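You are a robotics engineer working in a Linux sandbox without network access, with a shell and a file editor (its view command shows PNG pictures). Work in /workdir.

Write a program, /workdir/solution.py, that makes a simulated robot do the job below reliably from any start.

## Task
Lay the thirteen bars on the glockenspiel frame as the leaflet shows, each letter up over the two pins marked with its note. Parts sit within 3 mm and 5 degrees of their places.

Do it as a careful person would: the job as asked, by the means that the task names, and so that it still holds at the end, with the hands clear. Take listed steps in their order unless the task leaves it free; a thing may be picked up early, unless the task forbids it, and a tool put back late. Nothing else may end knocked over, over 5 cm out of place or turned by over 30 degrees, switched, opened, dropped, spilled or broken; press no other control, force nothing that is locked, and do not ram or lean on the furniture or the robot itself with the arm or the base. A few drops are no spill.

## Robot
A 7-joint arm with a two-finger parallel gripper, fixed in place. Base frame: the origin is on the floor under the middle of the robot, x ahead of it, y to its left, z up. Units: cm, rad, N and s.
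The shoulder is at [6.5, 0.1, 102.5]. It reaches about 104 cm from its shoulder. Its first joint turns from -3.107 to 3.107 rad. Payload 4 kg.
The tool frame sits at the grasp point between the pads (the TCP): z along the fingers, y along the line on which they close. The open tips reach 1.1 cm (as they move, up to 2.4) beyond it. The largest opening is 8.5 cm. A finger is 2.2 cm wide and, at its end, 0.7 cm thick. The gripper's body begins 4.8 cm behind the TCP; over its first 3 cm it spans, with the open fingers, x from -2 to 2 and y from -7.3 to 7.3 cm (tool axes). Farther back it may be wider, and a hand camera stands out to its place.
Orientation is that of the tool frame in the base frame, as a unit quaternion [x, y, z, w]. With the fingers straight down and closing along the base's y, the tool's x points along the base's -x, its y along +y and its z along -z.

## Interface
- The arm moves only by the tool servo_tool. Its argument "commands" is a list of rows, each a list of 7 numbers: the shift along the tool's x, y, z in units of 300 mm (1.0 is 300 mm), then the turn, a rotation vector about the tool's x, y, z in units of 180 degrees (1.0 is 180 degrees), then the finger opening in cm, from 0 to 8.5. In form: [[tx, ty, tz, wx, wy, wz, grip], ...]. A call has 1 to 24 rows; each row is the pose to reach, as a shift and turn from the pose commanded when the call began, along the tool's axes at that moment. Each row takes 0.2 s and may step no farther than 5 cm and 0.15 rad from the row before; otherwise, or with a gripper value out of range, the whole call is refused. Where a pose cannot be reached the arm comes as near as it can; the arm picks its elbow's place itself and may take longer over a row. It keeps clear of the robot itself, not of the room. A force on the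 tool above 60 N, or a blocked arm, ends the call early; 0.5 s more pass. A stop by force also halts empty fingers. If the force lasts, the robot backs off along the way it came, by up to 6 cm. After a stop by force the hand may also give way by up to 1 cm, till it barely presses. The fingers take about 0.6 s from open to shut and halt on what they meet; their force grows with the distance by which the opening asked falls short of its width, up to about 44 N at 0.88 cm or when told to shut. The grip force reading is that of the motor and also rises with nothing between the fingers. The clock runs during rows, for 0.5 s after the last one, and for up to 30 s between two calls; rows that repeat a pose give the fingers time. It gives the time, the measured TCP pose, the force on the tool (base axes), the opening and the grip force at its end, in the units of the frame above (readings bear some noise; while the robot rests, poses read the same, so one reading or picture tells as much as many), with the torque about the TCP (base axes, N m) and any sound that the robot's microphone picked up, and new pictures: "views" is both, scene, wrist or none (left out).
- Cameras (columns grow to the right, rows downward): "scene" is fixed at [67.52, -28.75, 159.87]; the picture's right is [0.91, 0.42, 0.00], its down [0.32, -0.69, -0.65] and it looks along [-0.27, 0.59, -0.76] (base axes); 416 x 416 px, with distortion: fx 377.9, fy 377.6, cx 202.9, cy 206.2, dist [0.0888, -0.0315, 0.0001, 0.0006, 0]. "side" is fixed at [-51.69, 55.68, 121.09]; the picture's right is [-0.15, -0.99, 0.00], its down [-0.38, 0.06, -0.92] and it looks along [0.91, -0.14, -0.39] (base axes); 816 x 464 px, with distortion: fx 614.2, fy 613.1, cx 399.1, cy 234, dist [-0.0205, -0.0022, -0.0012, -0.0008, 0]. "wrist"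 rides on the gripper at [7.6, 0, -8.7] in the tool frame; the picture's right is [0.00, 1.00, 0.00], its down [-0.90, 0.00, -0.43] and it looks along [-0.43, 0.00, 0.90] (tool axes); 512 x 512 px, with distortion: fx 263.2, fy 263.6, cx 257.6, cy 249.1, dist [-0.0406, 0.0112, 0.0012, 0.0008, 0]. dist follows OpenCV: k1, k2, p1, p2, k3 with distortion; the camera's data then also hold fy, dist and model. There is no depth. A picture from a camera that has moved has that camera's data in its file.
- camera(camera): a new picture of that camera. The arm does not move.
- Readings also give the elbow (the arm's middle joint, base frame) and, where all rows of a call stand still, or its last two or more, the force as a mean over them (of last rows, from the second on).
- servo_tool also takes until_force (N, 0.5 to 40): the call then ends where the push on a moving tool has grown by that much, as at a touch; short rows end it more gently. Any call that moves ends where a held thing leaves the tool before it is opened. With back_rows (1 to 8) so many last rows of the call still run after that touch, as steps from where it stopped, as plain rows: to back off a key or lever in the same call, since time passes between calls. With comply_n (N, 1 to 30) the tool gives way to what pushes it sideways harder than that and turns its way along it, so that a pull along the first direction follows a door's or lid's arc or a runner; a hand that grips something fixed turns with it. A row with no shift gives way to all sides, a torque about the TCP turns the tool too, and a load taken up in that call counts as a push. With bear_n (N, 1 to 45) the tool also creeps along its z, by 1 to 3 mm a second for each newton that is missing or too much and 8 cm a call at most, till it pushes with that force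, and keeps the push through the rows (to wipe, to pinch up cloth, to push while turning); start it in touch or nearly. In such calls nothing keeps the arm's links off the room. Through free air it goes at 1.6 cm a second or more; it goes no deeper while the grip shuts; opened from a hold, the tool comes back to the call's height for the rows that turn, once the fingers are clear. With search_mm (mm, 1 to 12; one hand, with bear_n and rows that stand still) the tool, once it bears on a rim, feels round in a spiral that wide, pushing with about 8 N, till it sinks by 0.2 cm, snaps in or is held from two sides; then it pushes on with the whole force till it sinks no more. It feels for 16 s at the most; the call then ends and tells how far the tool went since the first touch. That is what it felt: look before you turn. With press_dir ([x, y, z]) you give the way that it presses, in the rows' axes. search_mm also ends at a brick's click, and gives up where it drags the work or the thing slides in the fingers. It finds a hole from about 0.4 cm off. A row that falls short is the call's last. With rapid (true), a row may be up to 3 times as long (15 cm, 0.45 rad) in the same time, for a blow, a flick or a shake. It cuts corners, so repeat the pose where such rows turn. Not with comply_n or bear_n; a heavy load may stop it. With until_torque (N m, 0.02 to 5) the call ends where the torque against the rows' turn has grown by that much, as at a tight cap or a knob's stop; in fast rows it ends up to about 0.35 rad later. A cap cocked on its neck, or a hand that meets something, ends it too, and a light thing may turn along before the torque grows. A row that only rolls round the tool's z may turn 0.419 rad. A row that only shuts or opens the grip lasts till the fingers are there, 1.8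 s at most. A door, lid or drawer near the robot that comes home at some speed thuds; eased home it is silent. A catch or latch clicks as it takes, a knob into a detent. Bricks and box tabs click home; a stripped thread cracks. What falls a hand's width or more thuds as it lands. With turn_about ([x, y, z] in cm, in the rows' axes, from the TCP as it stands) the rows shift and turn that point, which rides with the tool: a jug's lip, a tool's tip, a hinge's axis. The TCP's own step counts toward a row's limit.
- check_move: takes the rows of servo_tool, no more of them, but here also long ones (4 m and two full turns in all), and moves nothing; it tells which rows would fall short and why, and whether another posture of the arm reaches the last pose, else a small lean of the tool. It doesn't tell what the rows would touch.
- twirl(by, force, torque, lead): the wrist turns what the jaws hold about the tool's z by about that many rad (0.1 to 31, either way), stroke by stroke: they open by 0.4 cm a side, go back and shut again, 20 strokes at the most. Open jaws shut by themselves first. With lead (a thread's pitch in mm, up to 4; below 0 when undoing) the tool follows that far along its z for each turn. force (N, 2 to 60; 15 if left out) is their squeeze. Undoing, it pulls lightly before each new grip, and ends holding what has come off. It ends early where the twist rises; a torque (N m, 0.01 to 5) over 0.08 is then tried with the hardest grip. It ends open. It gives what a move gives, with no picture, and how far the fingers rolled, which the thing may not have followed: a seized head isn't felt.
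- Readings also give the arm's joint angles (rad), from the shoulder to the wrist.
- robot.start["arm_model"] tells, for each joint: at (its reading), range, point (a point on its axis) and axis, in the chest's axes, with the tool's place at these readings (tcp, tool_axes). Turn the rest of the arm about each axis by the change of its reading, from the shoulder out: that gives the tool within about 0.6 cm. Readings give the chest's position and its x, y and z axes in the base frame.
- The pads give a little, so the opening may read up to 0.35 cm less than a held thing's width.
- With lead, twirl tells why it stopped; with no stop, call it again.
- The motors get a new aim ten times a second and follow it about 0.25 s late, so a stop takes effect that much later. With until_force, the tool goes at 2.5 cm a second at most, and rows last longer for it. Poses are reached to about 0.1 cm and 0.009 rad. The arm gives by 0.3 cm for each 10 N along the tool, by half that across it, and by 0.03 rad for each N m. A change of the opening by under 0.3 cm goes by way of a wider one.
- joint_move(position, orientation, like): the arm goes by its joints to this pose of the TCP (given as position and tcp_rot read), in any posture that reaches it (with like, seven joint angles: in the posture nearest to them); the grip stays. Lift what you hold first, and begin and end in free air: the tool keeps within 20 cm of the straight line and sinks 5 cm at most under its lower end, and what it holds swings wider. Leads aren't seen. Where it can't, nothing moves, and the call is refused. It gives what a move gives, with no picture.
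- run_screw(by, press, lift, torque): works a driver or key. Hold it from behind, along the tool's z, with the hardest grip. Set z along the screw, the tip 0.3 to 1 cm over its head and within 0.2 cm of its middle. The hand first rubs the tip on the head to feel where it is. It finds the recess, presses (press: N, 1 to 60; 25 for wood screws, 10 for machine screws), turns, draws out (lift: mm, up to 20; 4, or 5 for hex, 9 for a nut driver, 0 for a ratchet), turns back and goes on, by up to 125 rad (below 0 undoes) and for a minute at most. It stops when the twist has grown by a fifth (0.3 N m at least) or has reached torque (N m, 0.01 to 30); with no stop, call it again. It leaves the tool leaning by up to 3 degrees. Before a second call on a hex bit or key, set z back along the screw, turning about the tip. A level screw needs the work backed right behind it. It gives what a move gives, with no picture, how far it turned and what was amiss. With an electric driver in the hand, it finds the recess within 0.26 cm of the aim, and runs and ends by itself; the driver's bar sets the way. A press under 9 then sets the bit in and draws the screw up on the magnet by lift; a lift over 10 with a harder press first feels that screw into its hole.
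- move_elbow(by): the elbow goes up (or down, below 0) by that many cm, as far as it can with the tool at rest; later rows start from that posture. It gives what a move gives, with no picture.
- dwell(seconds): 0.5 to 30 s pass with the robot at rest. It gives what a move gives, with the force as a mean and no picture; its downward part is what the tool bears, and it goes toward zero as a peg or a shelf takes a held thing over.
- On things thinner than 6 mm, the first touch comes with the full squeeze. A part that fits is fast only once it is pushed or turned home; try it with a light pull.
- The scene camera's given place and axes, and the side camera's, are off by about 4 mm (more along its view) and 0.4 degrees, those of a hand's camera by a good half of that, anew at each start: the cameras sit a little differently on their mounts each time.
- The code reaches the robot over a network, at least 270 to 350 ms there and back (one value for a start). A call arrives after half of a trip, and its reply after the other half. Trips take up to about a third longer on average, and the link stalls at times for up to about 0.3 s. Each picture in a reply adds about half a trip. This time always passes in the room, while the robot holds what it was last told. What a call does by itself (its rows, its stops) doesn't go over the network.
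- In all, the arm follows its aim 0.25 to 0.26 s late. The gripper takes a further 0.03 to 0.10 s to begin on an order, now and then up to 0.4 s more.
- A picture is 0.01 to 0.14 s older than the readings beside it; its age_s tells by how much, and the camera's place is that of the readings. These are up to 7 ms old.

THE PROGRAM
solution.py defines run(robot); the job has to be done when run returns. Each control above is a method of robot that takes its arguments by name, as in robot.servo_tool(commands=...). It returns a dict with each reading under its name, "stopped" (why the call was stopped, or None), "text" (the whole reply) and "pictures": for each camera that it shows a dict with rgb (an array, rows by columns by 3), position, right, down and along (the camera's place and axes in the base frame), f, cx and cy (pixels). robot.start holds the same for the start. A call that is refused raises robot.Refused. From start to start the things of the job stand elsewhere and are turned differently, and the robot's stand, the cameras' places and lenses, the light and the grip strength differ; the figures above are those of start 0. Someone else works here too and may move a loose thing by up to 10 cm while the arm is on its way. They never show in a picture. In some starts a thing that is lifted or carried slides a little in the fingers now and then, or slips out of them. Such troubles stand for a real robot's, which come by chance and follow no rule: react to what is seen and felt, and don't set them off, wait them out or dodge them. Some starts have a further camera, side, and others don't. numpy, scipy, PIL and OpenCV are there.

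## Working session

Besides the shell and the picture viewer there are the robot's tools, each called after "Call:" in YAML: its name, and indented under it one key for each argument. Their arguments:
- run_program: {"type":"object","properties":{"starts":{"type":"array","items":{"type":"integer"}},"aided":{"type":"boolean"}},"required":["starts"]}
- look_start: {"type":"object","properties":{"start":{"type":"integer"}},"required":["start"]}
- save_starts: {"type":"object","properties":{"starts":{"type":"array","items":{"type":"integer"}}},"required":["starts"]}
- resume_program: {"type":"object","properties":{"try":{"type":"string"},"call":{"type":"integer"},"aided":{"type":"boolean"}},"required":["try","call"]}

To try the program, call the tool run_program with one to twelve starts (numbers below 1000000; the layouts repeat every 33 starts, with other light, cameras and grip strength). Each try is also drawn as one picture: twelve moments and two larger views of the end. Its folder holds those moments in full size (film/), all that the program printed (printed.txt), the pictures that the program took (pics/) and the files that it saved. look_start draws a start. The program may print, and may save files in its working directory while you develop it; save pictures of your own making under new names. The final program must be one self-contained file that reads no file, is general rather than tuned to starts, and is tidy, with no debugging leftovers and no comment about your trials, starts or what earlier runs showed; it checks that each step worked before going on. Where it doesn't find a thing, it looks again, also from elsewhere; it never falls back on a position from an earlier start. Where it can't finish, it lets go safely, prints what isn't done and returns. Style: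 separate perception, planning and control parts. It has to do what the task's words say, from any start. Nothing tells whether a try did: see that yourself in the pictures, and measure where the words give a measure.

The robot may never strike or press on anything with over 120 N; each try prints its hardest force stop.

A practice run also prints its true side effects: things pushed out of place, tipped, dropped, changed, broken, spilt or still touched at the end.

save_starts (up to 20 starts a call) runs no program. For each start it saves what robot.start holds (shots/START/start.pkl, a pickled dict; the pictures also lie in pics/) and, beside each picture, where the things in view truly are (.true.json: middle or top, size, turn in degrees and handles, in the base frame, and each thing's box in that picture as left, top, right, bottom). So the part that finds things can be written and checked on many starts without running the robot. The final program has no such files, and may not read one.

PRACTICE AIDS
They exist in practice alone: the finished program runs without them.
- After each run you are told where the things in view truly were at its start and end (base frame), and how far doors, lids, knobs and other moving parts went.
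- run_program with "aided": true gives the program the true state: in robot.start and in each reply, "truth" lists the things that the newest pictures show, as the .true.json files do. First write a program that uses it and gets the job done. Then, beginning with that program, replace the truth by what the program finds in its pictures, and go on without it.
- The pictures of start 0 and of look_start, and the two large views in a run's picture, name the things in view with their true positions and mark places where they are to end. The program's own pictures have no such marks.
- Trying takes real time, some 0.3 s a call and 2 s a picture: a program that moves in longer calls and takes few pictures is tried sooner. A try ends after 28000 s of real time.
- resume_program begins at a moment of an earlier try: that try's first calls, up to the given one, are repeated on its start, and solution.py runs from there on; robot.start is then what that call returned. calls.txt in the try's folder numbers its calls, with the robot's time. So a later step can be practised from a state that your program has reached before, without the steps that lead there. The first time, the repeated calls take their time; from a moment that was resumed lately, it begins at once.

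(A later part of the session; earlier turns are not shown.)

Call:
run_program:
  starts: [22,33,34,35,36,37,38,39,40,41,42,43]
  aided: true

```text
start 22: the program ran to its end; ended at 424 s after 171 calls; force stops 0; side effects: none; picture: runs/015_start22/film.png
truly, at the start (base frame, cm): natural note bar middle [10.1, 70.6, 77.9], turned -33.0 degrees; sharp note bar middle [17.1, 66.7, 77.9], turned -32.0 degrees; natural note bar middle [70.5, 13.6, 77.9], turned -33.0 degrees; sharp note bar middle [54.6, 23.6, 77.9], turned -32.0 degrees; natural note bar middle [3.4, 75.1, 77.9], turned -33.0 degrees; natural note bar middle [58.8, 21.5, 77.9], turned -35.0 degrees; sharp note bar middle [23.9, 62.3, 77.9], turned -30.0 degrees; natural note bar middle [13.7, 68.8, 77.9], turned -29.0 degrees; sharp note bar middle [66.6, 16.3, 77.9], turned -36.0 degrees; natural note bar middle [50.7, 26.2, 77.9], turned -35.0 degrees; sharp note bar middle [6.8, 73.0, 77.9], turned -30.0 degrees; natural note bar middle [62.7, 18.9, 77.9], turned -32.0 degrees; natural note bar middle [20.4, 64.4, 77.9], turned -33.0 degrees
truly, at the end (base frame, cm): natural note bar middle [34.4, 56.4, 78.8], turned -45.0 degrees; sharp note bar middle [43.6, 63.4, 78.8], turned -45.0 degrees; natural note bar middle [36.7, 54.6, 78.8], turned -45.0 degrees; sharp note bar middle [45.4, 61.1, 78.8], turned -46.0 degrees; natural note bar middle [39.1, 52.7, 78.8], turned -45.0 degrees; natural note bar middle [41.1, 50.9, 78.8], turned -45.0 degrees; sharp note bar middle [49.1, 56.7, 78.8], turned -45.0 degrees; natural note bar middle [43.3, 49.0, 78.8], turned -45.0 degrees; sharp note bar middle [51.0, 54.6, 78.8], turned -45.0 degrees; natural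 note bar middle [45.4, 47.0, 78.8], turned -45.0 degrees; sharp note bar middle [52.9, 52.2, 78.8], turned -45.0 degrees; natural note bar middle [47.7, 45.2, 78.8], turned -45.0 degrees; natural note bar middle [49.9, 43.3, 78.8], turned -46.0 degrees; glockenspiel frame middle [45.7, 53.3, 77.9], turned -45.0 degrees; drive pedal footswitch middle [64.3, 40.9, 80.6], slid to -0.0 (shut 0.0, open 0.2); drive gain knob middle [68.2, 47.2, 80.3], turned to 135.0 degrees (shut 0.0, open 270.0)
truly, parts that move: drive pedal footswitch slides from 0 (shut) to 2 (open) mm: -0 at the start, -0 to -0 on the way, -0 at the end; drive gain knob turns from 0 (shut) to 270 (open) degrees: 135 at the start, 135 to 135 on the way, 135 at the end; echo pedal footswitch slides from 0 (shut) to 2 (open) mm: -0 at the start, -0 to -0 on the way, -0 at the end; metronome switch turns from -12 (shut) to 12 (open) degrees: -12 at the start, -12 to -12 on the way, -12 at the end; tempo dial turns from 0 (shut) to 270 (open) degrees: 67.5 at the start, 67.5 to 67.5 on the way, 67.5 at the end
All thirteen bars lie on their pins.

start 33: the program ran to its end; ended at 475 s after 177 calls; force stops 0; side effects: none; picture: runs/015_start33/film.png
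truly, at the start (base frame, cm): natural note bar middle [13.7, 63.8, 77.9], turned -57.0 degrees; sharp note bar middle [18.6, 57.4, 77.9], turned -55.0 degrees; natural note bar middle [73.0, 5.1, 77.9], turned -43.0 degrees; sharp note bar middle [59.1, 17.6, 77.9], turned -42.0 degrees; natural note bar middle [9.3, 70.5, 77.9], turned -57.0 degrees; natural note bar middle [62.9, 14.8, 77.9], turned -45.0 degrees; sharp note bar middle [23.1, 50.7, 77.9], turned -54.0 degrees; natural note bar middle [16.3, 60.7, 77.9], turned -52.0 degrees; sharp note bar middle [69.7, 8.3, 77.9], turned -46.0 degrees; natural note bar middle [55.6, 20.9, 77.9], turned -44.0 degrees; sharp note bar middle [11.6, 67.3, 77.9], turned -54.0 degrees; natural note bar middle [66.3, 11.6, 77.9], turned -42.0 degrees; natural note bar middle [20.7, 54.0, 77.9], turned -57.0 degrees; bar rest middle [16.3, 60.7, 76.8], turned -55.0 degrees; glockenspiel frame middle [49.5, 42.4, 77.9], turned -45.0 degrees; tempo dial middle [33.2, 70.4, 79.5], turned to 67.5 degrees (shut 0.0, open 270.0)
truly, at the end (base frame, cm): natural note bar middle [38.0, 45.9, 78.8], turned -45.0 degrees; sharp note bar middle [47.1, 52.9, 78.8], turned -46.0 degrees; natural note bar middle [40.2, 44.2, 78.8], turned -45.0 degrees; sharp note bar middle [48.9, 50.5, 78.8], turned -45.0 degrees; natural note bar middle [42.4, 42.3, 78.8], turned -45.0 degrees; natural note bar middle [44.5, 40.3, 78.8], turned -45.0 degrees; sharp note bar middle [52.6, 46.1, 78.8], turned -45.0 degrees; natural note bar middle [46.8, 38.3, 78.8], turned -46.0 degrees; sharp note bar middle [54.4, 44.0, 78.8], turned -46.0 degrees; natural note bar middle [48.9, 36.6, 78.8], turned -45.0 degrees; sharp note bar middle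 [56.3, 41.6, 78.8], turned -46.0 degrees; natural note bar middle [51.1, 34.7, 78.8], turned -46.0 degrees; natural note bar middle [53.4, 32.6, 78.8], turned -46.0 degrees; glockenspiel frame middle [49.1, 42.8, 77.9], turned -45.0 degrees; drive pedal footswitch middle [67.8, 30.3, 80.6], slid to -0.0 (shut 0.0, open 0.2); drive gain knob middle [71.7, 36.6, 80.3], turned to 135.0 degrees (shut 0.0, open 270.0)
truly, parts that move: tempo dial turns from 0 (shut) to 270 (open) degrees: 67.5 at the start, 67.5 to 67.5 on the way, 67.5 at the end; drive pedal footswitch slides from 0 (shut) to 2 (open) mm: -0 at the start, -0 to -0 on the way, -0 at the end; drive gain knob turns from 0 (shut) to 270 (open) degrees: 135 at the start, 135 to 135 on the way, 135 at the end; metronome switch turns from -12 (shut) to 12 (open) degrees: -12 at the start, -12 to -12 on the way, -12 at the end; echo pedal footswitch slides from 0 (shut) to 2 (open) mm: -0 at the start, -0 to -0 on the way, -0 at the end
All thirteen bars lie on their pins.

start 34: the program ran to its end; ended at 410 s after 164 calls; force stops 0; side effects: none; picture: runs/015_start34/film.png
truly, at the start (base frame, cm): natural note bar middle [17.0, 66.3, 77.9], turned -48.0 degrees; sharp note bar middle [22.9, 60.8, 77.9], turned -46.0 degrees; natural note bar middle [75.2, 8.9, 77.9], turned -33.0 degrees; sharp note bar middle [59.1, 18.7, 77.9], turned -31.0 degrees; natural note bar middle [11.6, 72.3, 77.9], turned -48.0 degrees; natural note bar middle [63.4, 16.6, 77.9], turned -34.0 degrees; sharp note bar middle [28.3, 54.8, 77.9], turned -45.0 degrees; natural note bar middle [20.1, 63.6, 77.9], turned -43.0 degrees; sharp note bar middle [71.2, 11.5, 77.9], turned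 -36.0 degrees; natural note bar middle [55.2, 21.3, 77.9], turned -34.0 degrees; sharp note bar middle [14.4, 69.4, 77.9], turned -45.0 degrees; natural note bar middle [67.3, 14.1, 77.9], turned -31.0 degrees; natural note bar middle [25.5, 57.7, 77.9], turned -48.0 degrees; bar rest middle [20.1, 63.6, 76.8], turned -46.0 degrees; glockenspiel frame middle [53.0, 46.0, 77.9], turned -45.0 degrees
truly, at the end (base frame, cm): natural note bar middle [41.5, 49.5, 78.8], turned -45.0 degrees; sharp note bar middle [50.6, 56.4, 78.8], turned -45.0 degrees; natural note bar middle [43.7, 47.6, 78.8], turned -45.0 degrees; sharp note bar middle [52.5, 54.0, 78.8], turned -45.0 degrees; natural note bar middle [45.9, 45.8, 78.8], turned -45.0 degrees; natural note bar middle [48.2, 43.7, 78.8], turned -46.0 degrees; sharp note bar middle [56.2, 49.8, 78.8], turned -45.0 degrees; natural note bar middle [50.3, 42.0, 78.8], turned -45.0 degrees; sharp note bar middle [58.0, 47.5, 78.8], turned -45.0 degrees; natural note bar middle [52.5, 40.0, 78.8], turned -45.0 degrees; sharp note bar middle [59.9, 45.2, 78.8], turned -46.0 degrees; natural note bar middle [54.7, 38.1, 78.8], turned -45.0 degrees; natural note bar middle [57.0, 36.1, 78.8], turned -45.0 degrees; glockenspiel frame middle [52.7, 46.3, 77.9], turned -45.0 degrees; drive pedal footswitch middle [71.4, 33.9, 80.6], slid to -0.0 (shut 0.0, open 0.2); drive gain knob middle [75.2, 40.1, 80.3], turned to 135.0 degrees (shut 0.0, open 270.0)
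truly, parts that move: drive pedal footswitch slides from 0 (shut) to 2 (open) mm: -0 at the start, -0 to -0 on the way, -0 at the end; drive gain knob turns from 0 (shut) to 270 (open) degrees: 135 at the start, 135 to 135 on the way, 135 at the end; echo pedal footswitch slides from 0 (shut) to 2 (open) mm: -0 at the start, -0 to -0 on the way, -0 at the end; metronome switch turns from -12 (shut) to 12 (open) degrees: -12 at the start, -12 to -12 on the way, -12 at the end; tempo dial turns from 0 (shut) to 270 (open) degrees: 67.5 at the start, 67.5 to 67.5 on the way, 67.5 at the end
All thirteen bars lie on their pins.

start 35: the program ran to its end; ended at 439 s after 185 calls; force stops 0; side effects: none; picture: runs/015_start35/film.png
truly, at the start (base frame, cm): natural note bar middle [18.7, 63.9, 77.9], turned -36.0 degrees; sharp note bar middle [25.6, 59.7, 77.9], turned -35.0 degrees; natural note bar middle [76.3, 7.1, 77.9], turned -51.0 degrees; sharp note bar middle [64.1, 21.5, 77.9], turned -49.0 degrees; natural note bar middle [12.2, 68.7, 77.9], turned -36.0 degrees; natural note bar middle [67.5, 18.2, 77.9], turned -52.0 degrees; sharp note bar middle [32.1, 54.9, 77.9], turned -33.0 degrees; natural note bar middle [22.3, 61.9, 77.9], turned -32.0 degrees; sharp note bar middle [73.3, 10.8, 77.9], turned -54.0 degrees; natural note bar middle [61.2, 25.1, 77.9], turned -52.0 degrees; sharp note bar middle [15.6, 66.4, 77.9], turned -33.0 degrees; natural note bar middle [70.4, 14.5, 77.9], turned -49.0 degrees; natural note bar middle [28.8, 57.2, 77.9], turned -36.0 degrees; bar rest middle [22.3, 61.9, 76.8], turned -34.0 degrees
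truly, at the end (base frame, cm): natural note bar middle [41.6, 49.3, 78.8], turned -45.0 degrees; sharp note bar middle [50.7, 56.3, 78.8], turned -45.0 degrees; natural note bar middle [43.8, 47.5, 78.8], turned -45.0 degrees; sharp note bar middle [52.6, 54.0, 78.8], turned -46.0 degrees; natural note bar middle [46.1, 45.6, 78.8], turned -45.0 degrees; natural note bar middle [48.2, 43.7, 78.8], turned -45.0 degrees; sharp note bar middle [56.2, 49.6, 78.8], turned -45.0 degrees; natural note bar middle [50.4, 41.7, 78.8], turned -45.0 degrees; sharp note bar middle [58.1, 47.3, 78.8], turned -45.0 degrees; natural note bar middle [52.8, 39.9, 78.8], turned -45.0 degrees; sharp note bar middle [60.1, 45.0, 78.8], turned -45.0 degrees; natural note bar middle [55.0, 38.0, 78.8], turned -45.0 degrees; natural note bar middle [57.2, 36.0, 78.8], turned -45.0 degrees; glockenspiel frame middle [52.9, 46.1, 77.9], turned -45.0 degrees; drive pedal footswitch middle [71.4, 33.9, 80.6], slid to -0.0 (shut 0.0, open 0.2); drive gain knob middle [75.2, 40.1, 80.3], turned to 135.0 degrees (shut 0.0, open 270.0)
truly, parts that move: drive pedal footswitch slides from 0 (shut) to 2 (open) mm: -0 at the start, -0 to -0 on the way, -0 at the end; drive gain knob turns from 0 (shut) to 270 (open) degrees: 135 at the start, 135 to 135 on the way, 135 at the end; echo pedal footswitch slides from 0 (shut) to 2 (open) mm: -0 at the start, -0 to -0 on the way, -0 at the end; metronome switch turns from -12 (shut) to 12 (open) degrees: -12 at the start, -12 to -12 on the way, -12 at the end; tempo dial turns from 0 (shut) to 270 (open) degrees: 67.5 at the start, 67.5 to 67.5 on the way, 67.5 at the end
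All thirteen bars lie on their pins.

start 36: the program ran to its end; ended at 592 s after 189 calls; force stops 0; side effects: none; picture: runs/015_start36/film.png
truly, at the start (base frame, cm): natural note bar middle [16.0, 65.8, 77.9], turned -48.0 degrees; sharp note bar middle [21.8, 60.2, 77.9], turned -47.0 degrees; natural note bar middle [74.0, 9.8, 77.9], turned -45.0 degrees; sharp note bar middle [60.5, 22.9, 77.9], turned -43.0 degrees; natural note bar middle [10.7, 71.8, 77.9], turned -48.0 degrees; natural note bar middle [64.2, 19.9, 77.9], turned -46.0 degrees; sharp note bar middle [27.2, 54.1, 77.9], turned -45.0 degrees; natural note bar middle [19.0, 63.1, 77.9], turned -44.0 degrees; sharp note bar middle [70.7, 13.2, 77.9], turned -48.0 degrees; natural note bar middle [57.2, 26.2, 77.9], turned -46.0 degrees; sharp note bar middle [13.5, 68.9, 77.9], turned -45.0 degrees; natural note bar middle [67.5, 16.6, 77.9], turned -43.0 degrees; natural note bar middle [24.4, 57.1, 77.9], turned -48.0 degrees; glockenspiel frame middle [49.5, 49.5, 77.9], turned -45.0 degrees; bar rest middle [19.0, 63.1, 76.8], turned -46.0 degrees; drive pedal footswitch middle [67.8, 37.4, 80.6], slid to -0.0 (shut 0.0, open 0.2)
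truly, at the end (base frame, cm): natural note bar middle [38.0, 53.0, 78.8], turned -45.0 degrees; sharp note bar middle [47.1, 60.0, 78.8], turned -45.0 degrees; natural note bar middle [40.3, 51.1, 78.8], turned -45.0 degrees; sharp note bar middle [49.0, 57.6, 78.8], turned -45.0 degrees; natural note bar middle [42.4, 49.2, 78.8], turned -45.0 degrees; natural note bar middle [44.6, 47.4, 78.8], turned -45.0 degrees; sharp note bar middle [52.7, 53.4, 78.8], turned -45.0 degrees; natural note bar middle [46.8, 45.5, 78.8], turned -45.0 degrees; sharp note bar middle [54.4, 51.0, 78.8], turned -45.0 degrees; natural note bar middle [49.0, 43.6, 78.8], turned -45.0 degrees; sharp note bar middle [56.4, 48.6, 78.8], turned -45.0 degrees; natural note bar middle [51.2, 41.7, 78.8], turned -45.0 degrees; natural note bar middle [53.4, 39.6, 78.8], turned -46.0 degrees; glockenspiel frame middle [49.2, 49.8, 77.9], turned -45.0 degrees; drive pedal footswitch middle [67.8, 37.4, 80.6], slid to -0.0 (shut 0.0, open 0.2); drive gain knob middle [71.7, 43.7, 80.3], turned to 135.0 degrees (shut 0.0, open 270.0)
truly, parts that move: drive pedal footswitch slides from 0 (shut) to 2 (open) mm: -0 at the start, -0 to -0 on the way, -0 at the end; drive gain knob turns from 0 (shut) to 270 (open) degrees: 135 at the start, 135 to 135 on the way, 135 at the end; echo pedal footswitch slides from 0 (shut) to 2 (open) mm: -0 at the start, -0 to -0 on the way, -0 at the end; metronome switch turns from -12 (shut) to 12 (open) degrees: -12 at the start, -12 to -12 on the way, -12 at the end; tempo dial turns from 0 (shut) to 270 (open) degrees: 67.5 at the start, 67.5 to 67.5 on the way, 67.5 at the end
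C: the fingers did not close on a bar
All thirteen bars lie on their pins.

start 37: the program ran to its end; ended at 411 s after 170 calls; force stops 0; side effects: none; picture: runs/015_start37/film.png
truly, at the start (base frame, cm): natural note bar middle [14.9, 65.9, 77.9], turned -47.0 degrees; sharp note bar middle [20.8, 60.4, 77.9], turned -46.0 degrees; natural note bar middle [70.2, 6.1, 77.9], turned -49.0 degrees; sharp note bar middle [57.5, 20.1, 77.9], turned -47.0 degrees; natural note bar middle [9.4, 71.8, 77.9], turned -47.0 degrees; natural note bar middle [61.0, 16.9, 77.9], turned -50.0 degrees; sharp note bar middle [26.3, 54.5, 77.9], turned -44.0 degrees; natural note bar middle [18.0, 63.3, 77.9], turned -43.0 degrees; sharp note bar middle [67.1, 9.7, 77.9], turned -52.0 degrees; natural note bar middle [54.5, 23.7, 77.9], turned -50.0 degrees; sharp note bar middle [12.3, 69.0, 77.9], turned -44.0 degrees; natural note bar middle [64.1, 13.3, 77.9], turned -47.0 degrees; natural note bar middle [23.4, 57.3, 77.9], turned -47.0 degrees; glockenspiel frame middle [46.0, 46.0, 77.9], turned -45.0 degrees; drive pedal footswitch middle [64.3, 33.9, 80.6], slid to -0.0 (shut 0.0, open 0.2); bar rest middle [62.3, 14.9, 76.8], turned -50.0 degrees
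truly, at the end (base frame, cm): natural note bar middle [34.6, 49.3, 78.8], turned -45.0 degrees; sharp note bar middle [43.5, 56.2, 78.8], turned -45.0 degrees; natural note bar middle [36.9, 47.3, 78.8], turned -45.0 degrees; sharp note bar middle [45.4, 53.9, 78.8], turned -45.0 degrees; natural note bar middle [39.1, 45.6, 78.8], turned -45.0 degrees; natural note bar middle [41.2, 43.7, 78.8], turned -45.0 degrees; sharp note bar middle [49.3, 49.7, 78.8], turned -45.0 degrees; natural note bar middle [43.5, 41.8, 78.8], turned -46.0 degrees; sharp note bar middle [51.2, 47.5, 78.8], turned -45.0 degrees; natural note bar middle [45.7, 40.0, 78.8], turned -45.0 degrees; sharp note bar middle [53.0, 45.1, 78.8], turned -45.0 degrees; natural note bar middle [47.9, 38.1, 78.8], turned -45.0 degrees; natural note bar middle [50.1, 36.0, 78.8], turned -45.0 degrees; glockenspiel frame middle [45.8, 46.1, 77.9], turned -45.0 degrees; drive pedal footswitch middle [64.3, 33.9, 80.6], slid to -0.0 (shut 0.0, open 0.2); drive gain knob middle [68.2, 40.2, 80.3], turned to 135.0 degrees (shut 0.0, open 270.0)
truly, parts that move: drive pedal footswitch slides from 0 (shut) to 2 (open) mm: -0 at the start, -0 to -0 on the way, -0 at the end; drive gain knob turns from 0 (shut) to 270 (open) degrees: 135 at the start, 135 to 135 on the way, 135 at the end; echo pedal footswitch slides from 0 (shut) to 2 (open) mm: -0 at the start, -0 to -0 on the way, -0 at the end; metronome switch turns from -12 (shut) to 12 (open) degrees: -12 at the start, -12 to -12 on the way, -12 at the end; tempo dial turns from 0 (shut) to 270 (open) degrees: 67.5 at the start, 67.5 to 67.5 on the way, 67.5 at the end
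All thirteen bars lie on their pins.

start 38: the program ran to its end; ended at 395 s after 162 calls; force stops 0; side effects: none; picture: runs/015_start38/film.png
truly, at the start (base frame, cm): natural note bar middle [9.5, 58.5, 77.9], turned -54.0 degrees; sharp note bar middle [14.7, 52.4, 77.9], turned -53.0 degrees; natural note bar middle [69.8, 2.9, 77.9], turned -34.0 degrees; sharp note bar middle [54.0, 13.1, 77.9], turned -32.0 degrees; natural note bar middle [4.8, 65.1, 77.9], turned -54.0 degrees; natural note bar middle [58.2, 10.9, 77.9], turned -35.0 degrees; sharp note bar middle [19.4, 45.9, 77.9], turned -51.0 degrees; natural note bar middle [12.2, 55.6, 77.9], turned -50.0 degrees; sharp note bar middle [65.9, 5.6, 77.9], turned -37.0 degrees; natural note bar middle [50.1, 15.7, 77.9], turned -35.0 degrees; sharp note bar middle [7.3, 61.9, 77.9], turned -51.0 degrees; natural note bar middle [62.1, 8.2, 77.9], turned -32.0 degrees; natural note bar middle [17.0, 49.0, 77.9], turned -54.0 degrees; bar rest middle [12.2, 55.6, 76.8], turned -52.0 degrees; glockenspiel frame middle [42.4, 42.4, 77.9], turned -45.0 degrees; tempo dial middle [26.1, 70.4, 79.5], turned to 67.5 degrees (shut 0.0, open 270.0)
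truly, at the end (base frame, cm): natural note bar middle [30.8, 46.0, 78.8], turned -45.0 degrees; sharp note bar middle [40.0, 53.0, 78.8], turned -45.0 degrees; natural note bar middle [33.1, 44.2, 78.8], turned -46.0 degrees; sharp note bar middle [41.8, 50.7, 78.8], turned -45.0 degrees; natural note bar middle [35.3, 42.4, 78.8], turned -46.0 degrees; natural note bar middle [37.4, 40.4, 78.8], turned -46.0 degrees; sharp note bar middle [45.5, 46.3, 78.8], turned -46.0 degrees; natural note bar middle [39.7, 38.3, 78.8], turned -46.0 degrees; sharp note bar middle [47.4, 44.1, 78.8], turned -46.0 degrees; natural note bar middle [41.8, 36.6, 78.8], turned -46.0 degrees; sharp note bar middle [49.3, 41.7, 78.8], turned -46.0 degrees; natural note bar middle [44.0, 34.7, 78.8], turned -46.0 degrees; natural note bar middle [46.1, 32.6, 78.8], turned -46.0 degrees; glockenspiel frame middle [42.0, 42.8, 77.9], turned -46.0 degrees; drive pedal footswitch middle [60.7, 30.3, 80.6], slid to -0.0 (shut 0.0, open 0.2); drive gain knob middle [64.6, 36.6, 80.3], turned to 135.0 degrees (shut 0.0, open 270.0)
truly, parts that move: tempo dial turns from 0 (shut) to 270 (open) degrees: 67.5 at the start, 67.5 to 67.5 on the way, 67.5 at the end; drive pedal footswitch slides from 0 (shut) to 2 (open) mm: -0 at the start, -0 to -0 on the way, -0 at the end; drive gain knob turns from 0 (shut) to 270 (open) degrees: 135 at the start, 135 to 135 on the way, 135 at the end; metronome switch turns from -12 (shut) to 12 (open) degrees: -12 at the start, -12 to -12 on the way, -12 at the end; echo pedal footswitch slides from 0 (shut) to 2 (open) mm: -0 at the start, -0 to -0 on the way, -0 at the end
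All thirteen bars lie on their pins.

start 39: the program ran to its end; ended at 404 s after 163 calls; force stops 0; side effects: none; picture: runs/015_start39/film.png
truly, at the start (base frame, cm): natural note bar middle [16.7, 68.4, 77.9], turned -57.0 degrees; sharp note bar middle [21.6, 62.0, 77.9], turned -56.0 degrees; natural note bar middle [71.2, 10.9, 77.9], turned -44.0 degrees; sharp note bar middle [57.5, 23.8, 77.9], turned -43.0 degrees; natural note bar middle [12.3, 75.2, 77.9], turned -57.0 degrees; natural note bar middle [61.3, 20.9, 77.9], turned -46.0 degrees; sharp note bar middle [26.0, 55.3, 77.9], turned -54.0 degrees; natural note bar middle [19.2, 65.3, 77.9], turned -53.0 degrees; sharp note bar middle [67.9, 14.2, 77.9], turned -47.0 degrees; natural note bar middle [54.2, 27.1, 77.9], turned -46.0 degrees; sharp note bar middle [14.6, 71.9, 77.9], turned -54.0 degrees; natural note bar middle [64.6, 17.6, 77.9], turned -43.0 degrees; natural note bar middle [23.6, 58.6, 77.9], turned -57.0 degrees; glockenspiel frame middle [49.5, 49.5, 77.9], turned -45.0 degrees; bar rest middle [19.2, 65.3, 76.8], turned -55.0 degrees
truly, at the end (base frame, cm): natural note bar middle [38.0, 53.0, 78.8], turned -45.0 degrees; sharp note bar middle [47.0, 59.9, 78.8], turned -45.0 degrees; natural note bar middle [40.2, 51.2, 78.8], turned -45.0 degrees; sharp note bar middle [49.0, 57.6, 78.8], turned -45.0 degrees; natural note bar middle [42.4, 49.3, 78.8], turned -45.0 degrees; natural note bar middle [44.6, 47.2, 78.8], turned -45.0 degrees; sharp note bar middle [52.7, 53.4, 78.8], turned -45.0 degrees; natural note bar middle [46.8, 45.5, 78.8], turned -45.0 degrees; sharp note bar middle [54.4, 51.0, 78.8], turned -45.0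 degrees; natural note bar middle [49.0, 43.5, 78.8], turned -45.0 degrees; sharp note bar middle [56.4, 48.7, 78.8], turned -45.0 degrees; natural note bar middle [51.2, 41.7, 78.8], turned -45.0 degrees; natural note bar middle [53.4, 39.6, 78.8], turned -46.0 degrees; glockenspiel frame middle [49.2, 49.8, 77.9], turned -45.0 degrees; drive pedal footswitch middle [67.8, 37.4, 80.6], slid to -0.0 (shut 0.0, open 0.2); drive gain knob middle [71.7, 43.7, 80.3], turned to 135.0 degrees (shut 0.0, open 270.0)
truly, parts that move: drive pedal footswitch slides from 0 (shut) to 2 (open) mm: -0 at the start, -0 to -0 on the way, -0 at the end; drive gain knob turns from 0 (shut) to 270 (open) degrees: 135 at the start, 135 to 135 on the way, 135 at the end; echo pedal footswitch slides from 0 (shut) to 2 (open) mm: -0 at the start, -0 to -0 on the way, -0 at the end; metronome switch turns from -12 (shut) to 12 (open) degrees: -12 at the start, -12 to -12 on the way, -12 at the end; tempo dial turns from 0 (shut) to 270 (open) degrees: 67.5 at the start, 67.5 to 67.5 on the way, 67.5 at the end
All thirteen bars lie on their pins.

start 40: the program ran to its end; ended at 419 s after 168 calls; force stops 0; side effects: none; picture: runs/015_start40/film.png
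truly, at the start (base frame, cm): natural note bar middle [23.6, 64.1, 77.9], turned -32.0 degrees; sharp note bar middle [30.7, 60.4, 77.9], turned -30.0 degrees; natural note bar middle [83.8, 8.7, 77.9], turned -34.0 degrees; sharp note bar middle [68.0, 19.0, 77.9], turned -33.0 degrees; natural note bar middle [16.7, 68.4, 77.9], turned -32.0 degrees; natural note bar middle [72.2, 16.8, 77.9], turned -36.0 degrees; sharp note bar middle [37.6, 56.2, 77.9], turned -29.0 degrees; natural note bar middle [27.2, 62.4, 77.9], turned -27.0 degrees; sharp note bar middle [79.9, 11.4, 77.9], turned -37.0 degrees; natural note bar middle [64.1, 21.6, 77.9], turned -35.0 degrees; sharp note bar middle [20.2, 66.4, 77.9], turned -29.0 degrees; natural note bar middle [76.1, 14.1, 77.9], turned -33.0 degrees; natural note bar middle [34.1, 58.2, 77.9], turned -32.0 degrees
truly, at the end (base frame, cm): natural note bar middle [48.6, 49.3, 78.8], turned -45.0 degrees; sharp note bar middle [57.7, 56.4, 78.8], turned -45.0 degrees; natural note bar middle [50.9, 47.5, 78.8], turned -45.0 degrees; sharp note bar middle [59.6, 53.9, 78.8], turned -45.0 degrees; natural note bar middle [53.3, 45.5, 78.8], turned -45.0 degrees; natural note bar middle [55.4, 43.7, 78.8], turned -45.0 degrees; sharp note bar middle [63.3, 49.7, 78.8], turned -45.0 degrees; natural note bar middle [57.5, 41.7, 78.8], turned -45.0 degrees; sharp note bar middle [65.1, 47.4, 78.8], turned -45.0 degrees; natural note bar middle [59.7, 39.9, 78.8], turned -45.0 degrees; sharp note bar middle [67.2, 45.2, 78.8], turned -44.0 degrees; natural note bar middle [62.0, 38.1, 78.8], turned -45.0 degrees; natural note bar middle [64.3, 36.0, 78.8], turned -45.0 degrees; glockenspiel frame middle [59.9,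 46.2, 77.9], turned -45.0 degrees; drive pedal footswitch middle [78.4, 33.9, 80.6], slid to -0.0 (shut 0.0, open 0.2); drive gain knob middle [82.3, 40.1, 80.3], turned to 135.0 degrees (shut 0.0, open 270.0)
truly, parts that move: drive pedal footswitch slides from 0 (shut) to 2 (open) mm: -0 at the start, -0 to -0 on the way, -0 at the end; drive gain knob turns from 0 (shut) to 270 (open) degrees: 135 at the start, 135 to 135 on the way, 135 at the end; echo pedal footswitch slides from 0 (shut) to 2 (open) mm: -0 at the start, -0 to -0 on the way, -0 at the end; metronome switch turns from -12 (shut) to 12 (open) degrees: -12 at the start, -12 to -12 on the way, -12 at the end; tempo dial turns from 0 (shut) to 270 (open) degrees: 67.5 at the start, 67.5 to 67.5 on the way, 67.5 at the end
All thirteen bars lie on their pins.

start 41: the program did not end by itself; ended at 16702 s after 2100 calls; force stops 0; side effects: none; picture: runs/015_start41/film.png
truly, at the start (base frame, cm): natural note bar middle [12.6, 52.2, 77.9], turned -45.0 degrees; sharp note bar middle [18.7, 46.9, 77.9], turned -44.0 degrees; natural note bar middle [73.6, -5.2, 77.9], turned -37.0 degrees; sharp note bar middle [58.3, 5.8, 77.9], turned -35.0 degrees; natural note bar middle [6.9, 57.9, 77.9], turned -45.0 degrees; natural note bar middle [62.4, 3.4, 77.9], turned -38.0 degrees; sharp note bar middle [24.4, 41.1, 77.9], turned -42.0 degrees; natural note bar middle [15.8, 49.6, 77.9], turned -41.0 degrees; sharp note bar middle [69.9, -2.4, 77.9], turned -40.0 degrees; natural note bar middle [54.6, 8.6, 77.9], turned -38.0 degrees; sharp note bar middle [9.9, 55.1, 77.9], turned -42.0 degrees; natural note bar middle [66.1, 0.5, 77.9], turned -35.0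 degrees; natural note bar middle [21.5, 43.9, 77.9], turned -45.0 degrees; glockenspiel frame middle [49.5, 35.3, 77.9], turned -45.0 degrees; drive pedal footswitch middle [67.8, 23.2, 80.6], slid to -0.0 (shut 0.0, open 0.2); glockenspiel leaflet middle [61.2, 55.5, 89.3], turned -45.0 degrees
truly, at the end (base frame, cm): natural note bar middle [38.6, 38.4, 78.8], turned -45.0 degrees; sharp note bar middle [36.4, 31.2, 76.7], turned -135.0 degrees; natural note bar middle [41.0, 36.5, 78.8], turned -45.0 degrees; sharp note bar middle [38.4, 27.8, 77.0], turned -137.0 degrees; natural note bar middle [44.5, 35.2, 79.6], turned -45.0 degrees; natural note bar middle [45.3, 32.7, 78.8], turned -46.0 degrees; sharp note bar middle [34.5, 28.5, 76.2], turned 36.0 degrees; natural note bar middle [41.2, 28.7, 77.4], turned -142.0 degrees; sharp note bar middle [55.1, 36.6, 78.8], turned -45.0 degrees; natural note bar middle [47.0, 25.7, 77.4], turned -132.0 degrees; sharp note bar middle [57.1, 34.4, 78.8], turned -45.0 degrees; natural note bar middle [34.7, 30.3, 76.7], turned 36.0 degrees; natural note bar middle [43.6, 23.7, 76.2], turned -139.0 degrees; glockenspiel frame middle [49.9, 35.3, 77.9], turned -45.0 degrees; drive pedal footswitch middle [67.8, 23.2, 80.6], slid to -0.0 (shut 0.0, open 0.2); drive pedal middle [70.4, 25.8, 77.8], turned -45.0 degrees
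truly, parts that move: drive pedal footswitch slides from 0 (shut) to 2 (open) mm: -0 at the start, -0 to -0 on the way, -0 at the end; drive gain knob turns from 0 (shut) to 270 (open) degrees: 135 at the start, 135 to 135 on the way, 135 at the end; echo pedal footswitch slides from 0 (shut) to 2 (open) mm: -0 at the start, -0 to -0 on the way, -0 at the end; metronome switch turns from -12 (shut) to 12 (open) degrees: -12 at the start, -12 to -12 on the way, -12 at the end; tempo dial turns from 0 (shut) to 270 (open) degrees: 67.5 at the start, 67.5 to 69 on the way, 69 at the end
e fingers met something beside the bar
G: the fingers find no room round the bar
G: the bar is nowhere to be seen
A: the fingers find no room round the bar
A: the hand did not arrive: out of reach
letting go: the hand did not arrive: out of reach
A: the fingers met something beside the bar
A: the fingers met something beside the bar
A: the fingers met something beside the bar
A: the fingers met something beside the bar
A: the fingers met something beside the bar
A: the hand did not arrive: out of reach
A: the fingers met something beside the bar
A: the fingers met something beside the bar
B: the fingers met something beside the bar
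B: the bar is not where it was
B: the bar is nowhere to be seen
C': the hand did not arrive: out of reach
C': the fingers did not close on a bar
C': the fingers did not close on a bar
C': the fingers find no room round the bar
C': the bar is not where it was
C': the fingers did not close on a bar
C': the fingers find no room round the bar
C': the bar is not where it was
C#: the fingers find no room round the bar
C#: the bar is nowhere to be seen
F#: the fingers met something beside the bar
F#: the bar is nowhere to be seen
A#: the bar is not where it was
A#: the fingers find no room round the bar
A#: the bar is nowhere to be seen
C: the hand did not arrive: out of reach
putting the bar back: the hand did not arrive: out of reach
E: the bar is nowhere to be seen
G: the fingers find no room round the bar
G: the fingers met something beside the bar
G: the fingers met something beside the bar
G: the fingers met something beside the bar
G: the bar is nowhere to be seen
A: the fingers find no room round the bar
A: the fingers find no room round the bar
A: the fingers did not close on a bar
A: the fingers find no room round the bar
A: the fingers find no room round the bar
A: the fingers find no room round the bar
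A: the fingers find no room round the bar
A: the fingers find no room round the bar
A: the fingers find no room round the bar
A: the fingers met something beside the bar
B: the fingers find no room round the bar
B: the fingers met something beside the bar
B: the bar is nowhere to be seen
C': the fingers find no room round the bar
C': the fingers find no room round the bar
C': the fingers find no room round the bar
C': the fingers find no room round the bar
C': the fingers find no room round the bar
C': the fingers find no room round the bar
C': the fingers find no room round the bar
C': the fingers find no room round the bar

start 42: the program ran to its end; ended at 426 s after 171 calls; force stops 0; side effects: none; picture: runs/015_start42/film.png
truly, at the start (base frame, cm): natural note bar middle [23.5, 64.6, 77.9], turned -47.0 degrees; sharp note bar middle [29.4, 59.2, 77.9], turned -45.0 degrees; natural note bar middle [80.1, 7.9, 77.9], turned -54.0 degrees; sharp note bar middle [68.8, 23.0, 77.9], turned -53.0 degrees; natural note bar middle [17.9, 70.5, 77.9], turned -47.0 degrees; natural note bar middle [72.0, 19.5, 77.9], turned -56.0 degrees; sharp note bar middle [35.0, 53.3, 77.9], turned -44.0 degrees; natural note bar middle [26.6, 62.0, 77.9], turned -42.0 degrees; sharp note bar middle [77.4, 11.7, 77.9], turned -57.0 degrees; natural note bar middle [66.1, 26.8, 77.9], turned -56.0 degrees; sharp note bar middle [20.8, 67.7, 77.9], turned -44.0 degrees; natural note bar middle [74.7, 15.6, 77.9], turned -53.0 degrees; natural note bar middle [32.1, 56.2, 77.9], turned -47.0 degrees; bar rest middle [73.1, 17.4, 76.8], turned -55.0 degrees
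truly, at the end (base frame, cm): natural note bar middle [45.1, 52.9, 78.8], turned -45.0 degrees; sharp note bar middle [54.1, 60.0, 78.8], turned -45.0 degrees; natural note bar middle [47.2, 51.1, 78.8], turned -45.0 degrees; sharp note bar middle [56.0, 57.6, 78.8], turned -45.0 degrees; natural note bar middle [49.6, 49.3, 78.8], turned -44.0 degrees; natural note bar middle [51.6, 47.4, 78.8], turned -45.0 degrees; sharp note bar middle [59.7, 53.4, 78.8], turned -45.0 degrees; natural note bar middle [53.8, 45.4, 78.8], turned -45.0 degrees; sharp note bar middle [61.6, 51.2, 78.8], turned -45.0 degrees; natural note bar middle [56.1, 43.6, 78.8], turned -45.0 degrees; sharp note bar middle [63.5, 48.7, 78.8], turned -45.0 degrees; natural note bar middle [58.3, 41.7, 78.8], turned -45.0 degrees; natural note bar middle [60.6, 39.6, 78.8], turned -45.0 degrees; glockenspiel frame middle [56.3, 49.8, 77.9], turned -45.0 degrees; drive pedal footswitch middle [74.9, 37.4, 80.6], slid to -0.0 (shut 0.0, open 0.2); drive gain knob middle [78.8, 43.7, 80.3], turned to 135.0 degrees (shut 0.0, open 270.0)
truly, parts that move: drive pedal footswitch slides from 0 (shut) to 2 (open) mm: -0 at the start, -0 to -0 on the way, -0 at the end; drive gain knob turns from 0 (shut) to 270 (open) degrees: 135 at the start, 135 to 135 on the way, 135 at the end; echo pedal footswitch slides from 0 (shut) to 2 (open) mm: -0 at the start, -0 to -0 on the way, -0 at the end; metronome switch turns from -12 (shut) to 12 (open) degrees: -12 at the start, -12 to -12 on the way, -12 at the end; tempo dial turns from 0 (shut) to 270 (open) degrees: 67.5 at the start, 67.5 to 67.5 on the way, 67.5 at the end
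All thirteen bars lie on their pins.

start 43: the program ran to its end; ended at 418 s after 164 calls; force stops 0; side effects: none; picture: runs/015_start43/film.png
truly, at the start (base frame, cm): natural note bar middle [16.2, 67.9, 77.9], turned -60.0 degrees; sharp note bar middle [20.7, 61.2, 77.9], turned -59.0 degrees; natural note bar middle [77.8, 9.5, 77.9], turned -42.0 degrees; sharp note bar middle [63.7, 21.8, 77.9], turned -41.0 degrees; natural note bar middle [12.2, 74.9, 77.9], turned -60.0 degrees; natural note bar middle [67.5, 19.1, 77.9], turned -44.0 degrees; sharp note bar middle [24.7, 54.2, 77.9], turned -57.0 degrees; natural note bar middle [18.6, 64.6, 77.9], turned -56.0 degrees; sharp note bar middle [74.4, 12.7, 77.9], turned -45.0 degrees; natural note bar middle [60.2, 25.0, 77.9], turned -44.0 degrees; sharp note bar middle [14.3, 71.4, 77.9], turned -57.0 degrees; natural note bar middle [71.0, 15.9, 77.9], turned -41.0 degrees; natural note bar middle [22.6, 57.6, 77.9], turned -60.0 degrees; bar rest middle [69.0, 17.2, 76.8], turned -43.0 degrees; echo pedal footswitch middle [76.3, 28.9, 80.6], slid to -0.0 (shut 0.0, open 0.2); glockenspiel frame middle [49.5, 49.5, 77.9], turned -45.0 degrees
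truly, at the end (base frame, cm): natural note bar middle [38.0, 52.9, 78.8], turned -45.0 degrees; sharp note bar middle [47.1, 60.0, 78.8], turned -45.0 degrees; natural note bar middle [40.3, 51.1, 78.8], turned -45.0 degrees; sharp note bar middle [48.9, 57.5, 78.8], turned -45.0 degrees; natural note bar middle [42.5, 49.3, 78.8], turned -45.0 degrees; natural note bar middle [44.6, 47.3, 78.8], turned -45.0 degrees; sharp note bar middle [52.7, 53.2, 78.8], turned -45.0 degrees; natural note bar middle [46.9, 45.5, 78.8], turned -45.0 degrees; sharp note bar middle [54.5, 51.0, 78.8], turned -45.0 degrees; natural note bar middle [49.0, 43.5, 78.8], turned -45.0 degrees; sharp note bar middle [56.5, 48.7, 78.8], turned -46.0 degrees; natural note bar middle [51.3, 41.7, 78.8], turned -45.0 degrees; natural note bar middle [53.5, 39.6, 78.8], turned -45.0 degrees; glockenspiel frame middle [49.2, 49.7, 77.9], turned -45.0 degrees; drive pedal footswitch middle [67.8, 37.4, 80.6], slid to -0.0 (shut 0.0, open 0.2); drive gain knob middle [71.7, 43.7, 80.3], turned to 135.0 degrees (shut 0.0, open 270.0)
truly, parts that move: echo pedal footswitch slides from 0 (shut) to 2 (open) mm: -0 at the start, -0 to -0 on the way, -0 at the end; drive gain knob turns from 0 (shut) to 270 (open) degrees: 135 at the start, 135 to 135 on the way, 135 at the end; drive pedal footswitch slides from 0 (shut) to 2 (open) mm: -0 at the start, -0 to -0 on the way, -0 at the end; echo mix knob turns from 0 (shut) to 270 (open) degrees: 135 at the start, 135 to 135 on the way, 135 at the end; metronome switch turns from -12 (shut) to 12 (open) degrees: -12 at the start, -12 to -12 on the way, -12 at the end; tempo dial turns from 0 (shut) to 270 (open) degrees: 67.5 at the start, 67.5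 to 67.5 on the way, 67.5 at the end
All thirteen bars lie on their pins.
```

```bash
cd /workdir; ls -la runs/015_start41 | head -20; head -40 runs/015_start41/printed.txt; head -70 runs/015_start41/calls.txt | cut -c1-200
```

```text
total 1536
drwxr-xr-x  4 agent agent    4096 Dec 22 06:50 .
drwxr-xr-x 49 agent agent    4096 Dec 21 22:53 ..
-rw-r--r--  1 agent agent   51982 Jan  1  1970 calls.txt
drwxr-xr-x  2 agent agent    4096 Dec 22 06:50 film
-rw-r--r--  1 agent agent 1297948 Jan  1  1970 film.png
drwxr-xr-x  2 agent agent  131072 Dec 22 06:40 pics
-rw-r--r--  1 agent agent    4948 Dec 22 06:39 printed.txt
-rw-r--r--  1 agent agent   63830 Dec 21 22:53 solution.py
F#: the fingers did not close on a bar
F#: the bar is nowhere to be seen
A#: the fingers met something beside the bar
A#: the bar is nowhere to be seen
C: the fingers find no room round the bar
C: the fingers find no room round the bar
C: the fingers find no room round the bar
C: the fingers find no room round the bar
C: the fingers find no room round the bar
C: the fingers find no room round the bar
C: the fingers find no room round the bar
C: the fingers find no room round the bar
C: the fingers find no room round the bar
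C: the fingers find no room round the bar
D: the hand did not arrive: out of reach
putting the bar back: the hand did not arrive: out of reach
E: the hand did not arrive: out of reach
putting the bar back: the hand did not arrive: out of reach
E: the bar is not where it was
G: the fingers find no room round the bar
G: the bar is nowhere to be seen
A: the fingers did not close on a bar
letting go: the hand did not arrive: out of reach
A: the fingers did not close on a bar
A: the fingers did not close on a bar
A: the fingers did not close on a bar
A: the fingers find no room round the bar
A: the fingers find no room round the bar
B: the bar is not where it was
B: the bar is not where it was
B: the bar is nowhere to be seen
C#: the fingers met something beside the bar
C#: the fingers met something beside the bar
C#: the fingers met something beside the bar
C#: the fingers met something beside the bar
C#: the fingers met something beside the bar
C#: the fingers met something beside the bar
C#: the fingers find no room round the bar
C#: the fingers find no room round the bar
C#: the fingers met something beside the bar
1 13.2 s servo_tool
2 14.3 s servo_tool
3 18.1 s servo_tool
4 21.2 s servo_tool
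5 24.3 s servo_tool
6 27.4 s servo_tool
7 32.0 s servo_tool
8 33.9 s servo_tool
9 36.2 s servo_tool
10 61.9 s servo_tool
11 63.8 s servo_tool
12 66.4 s servo_tool
13 93.4 s servo_tool
14 94.4 s servo_tool
15 96.3 s servo_tool
16 98.5 s servo_tool
17 127.8 s servo_tool
18 129.6 s servo_tool
19 132.1 s servo_tool
20 133.9 s servo_tool
21 135.5 s servo_tool
22 139.4 s servo_tool
23 141.0 s servo_tool
24 142.7 s servo_tool
25 144.2 s servo_tool
26 145.5 s servo_tool
27 147.2 s servo_tool
28 149.4 s servo_tool
29 151.2 s servo_tool
30 153.5 s servo_tool
31 182.6 s servo_tool
32 184.7 s servo_tool
33 187.1 s servo_tool
34 218.9 s servo_tool
35 220.6 s servo_tool
36 223.3 s servo_tool
37 225.2 s servo_tool
38 226.6 s servo_tool
39 230.8 s servo_tool
40 232.3 s servo_tool
41 233.4 s servo_tool
42 235.1 s servo_tool
43 236.6 s servo_tool
44 237.8 s servo_tool
45 239.6 s servo_tool
46 241.8 s servo_tool
47 243.6 s servo_tool
48 245.8 s servo_tool
49 275.8 s servo_tool
50 277.6 s servo_tool
51 279.8 s servo_tool
52 308.2 s servo_tool
53 309.8 s servo_tool
54 313.9 s servo_tool
55 315.6 s servo_tool
56 318.1 s servo_tool
57 320.0 s servo_tool
58 321.4 s servo_tool
59 325.5 s servo_tool
60 326.9 s servo_tool
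61 328.5 s servo_tool
62 330.0 s servo_tool
63 333.9 s servo_tool
64 335.8 s servo_tool
65 338.3 s servo_tool
66 367.4 s servo_tool
67 369.5 s servo_tool
68 372.1 s servo_tool
69 402.0 s servo_tool
70 403.9 s servo_tool
```

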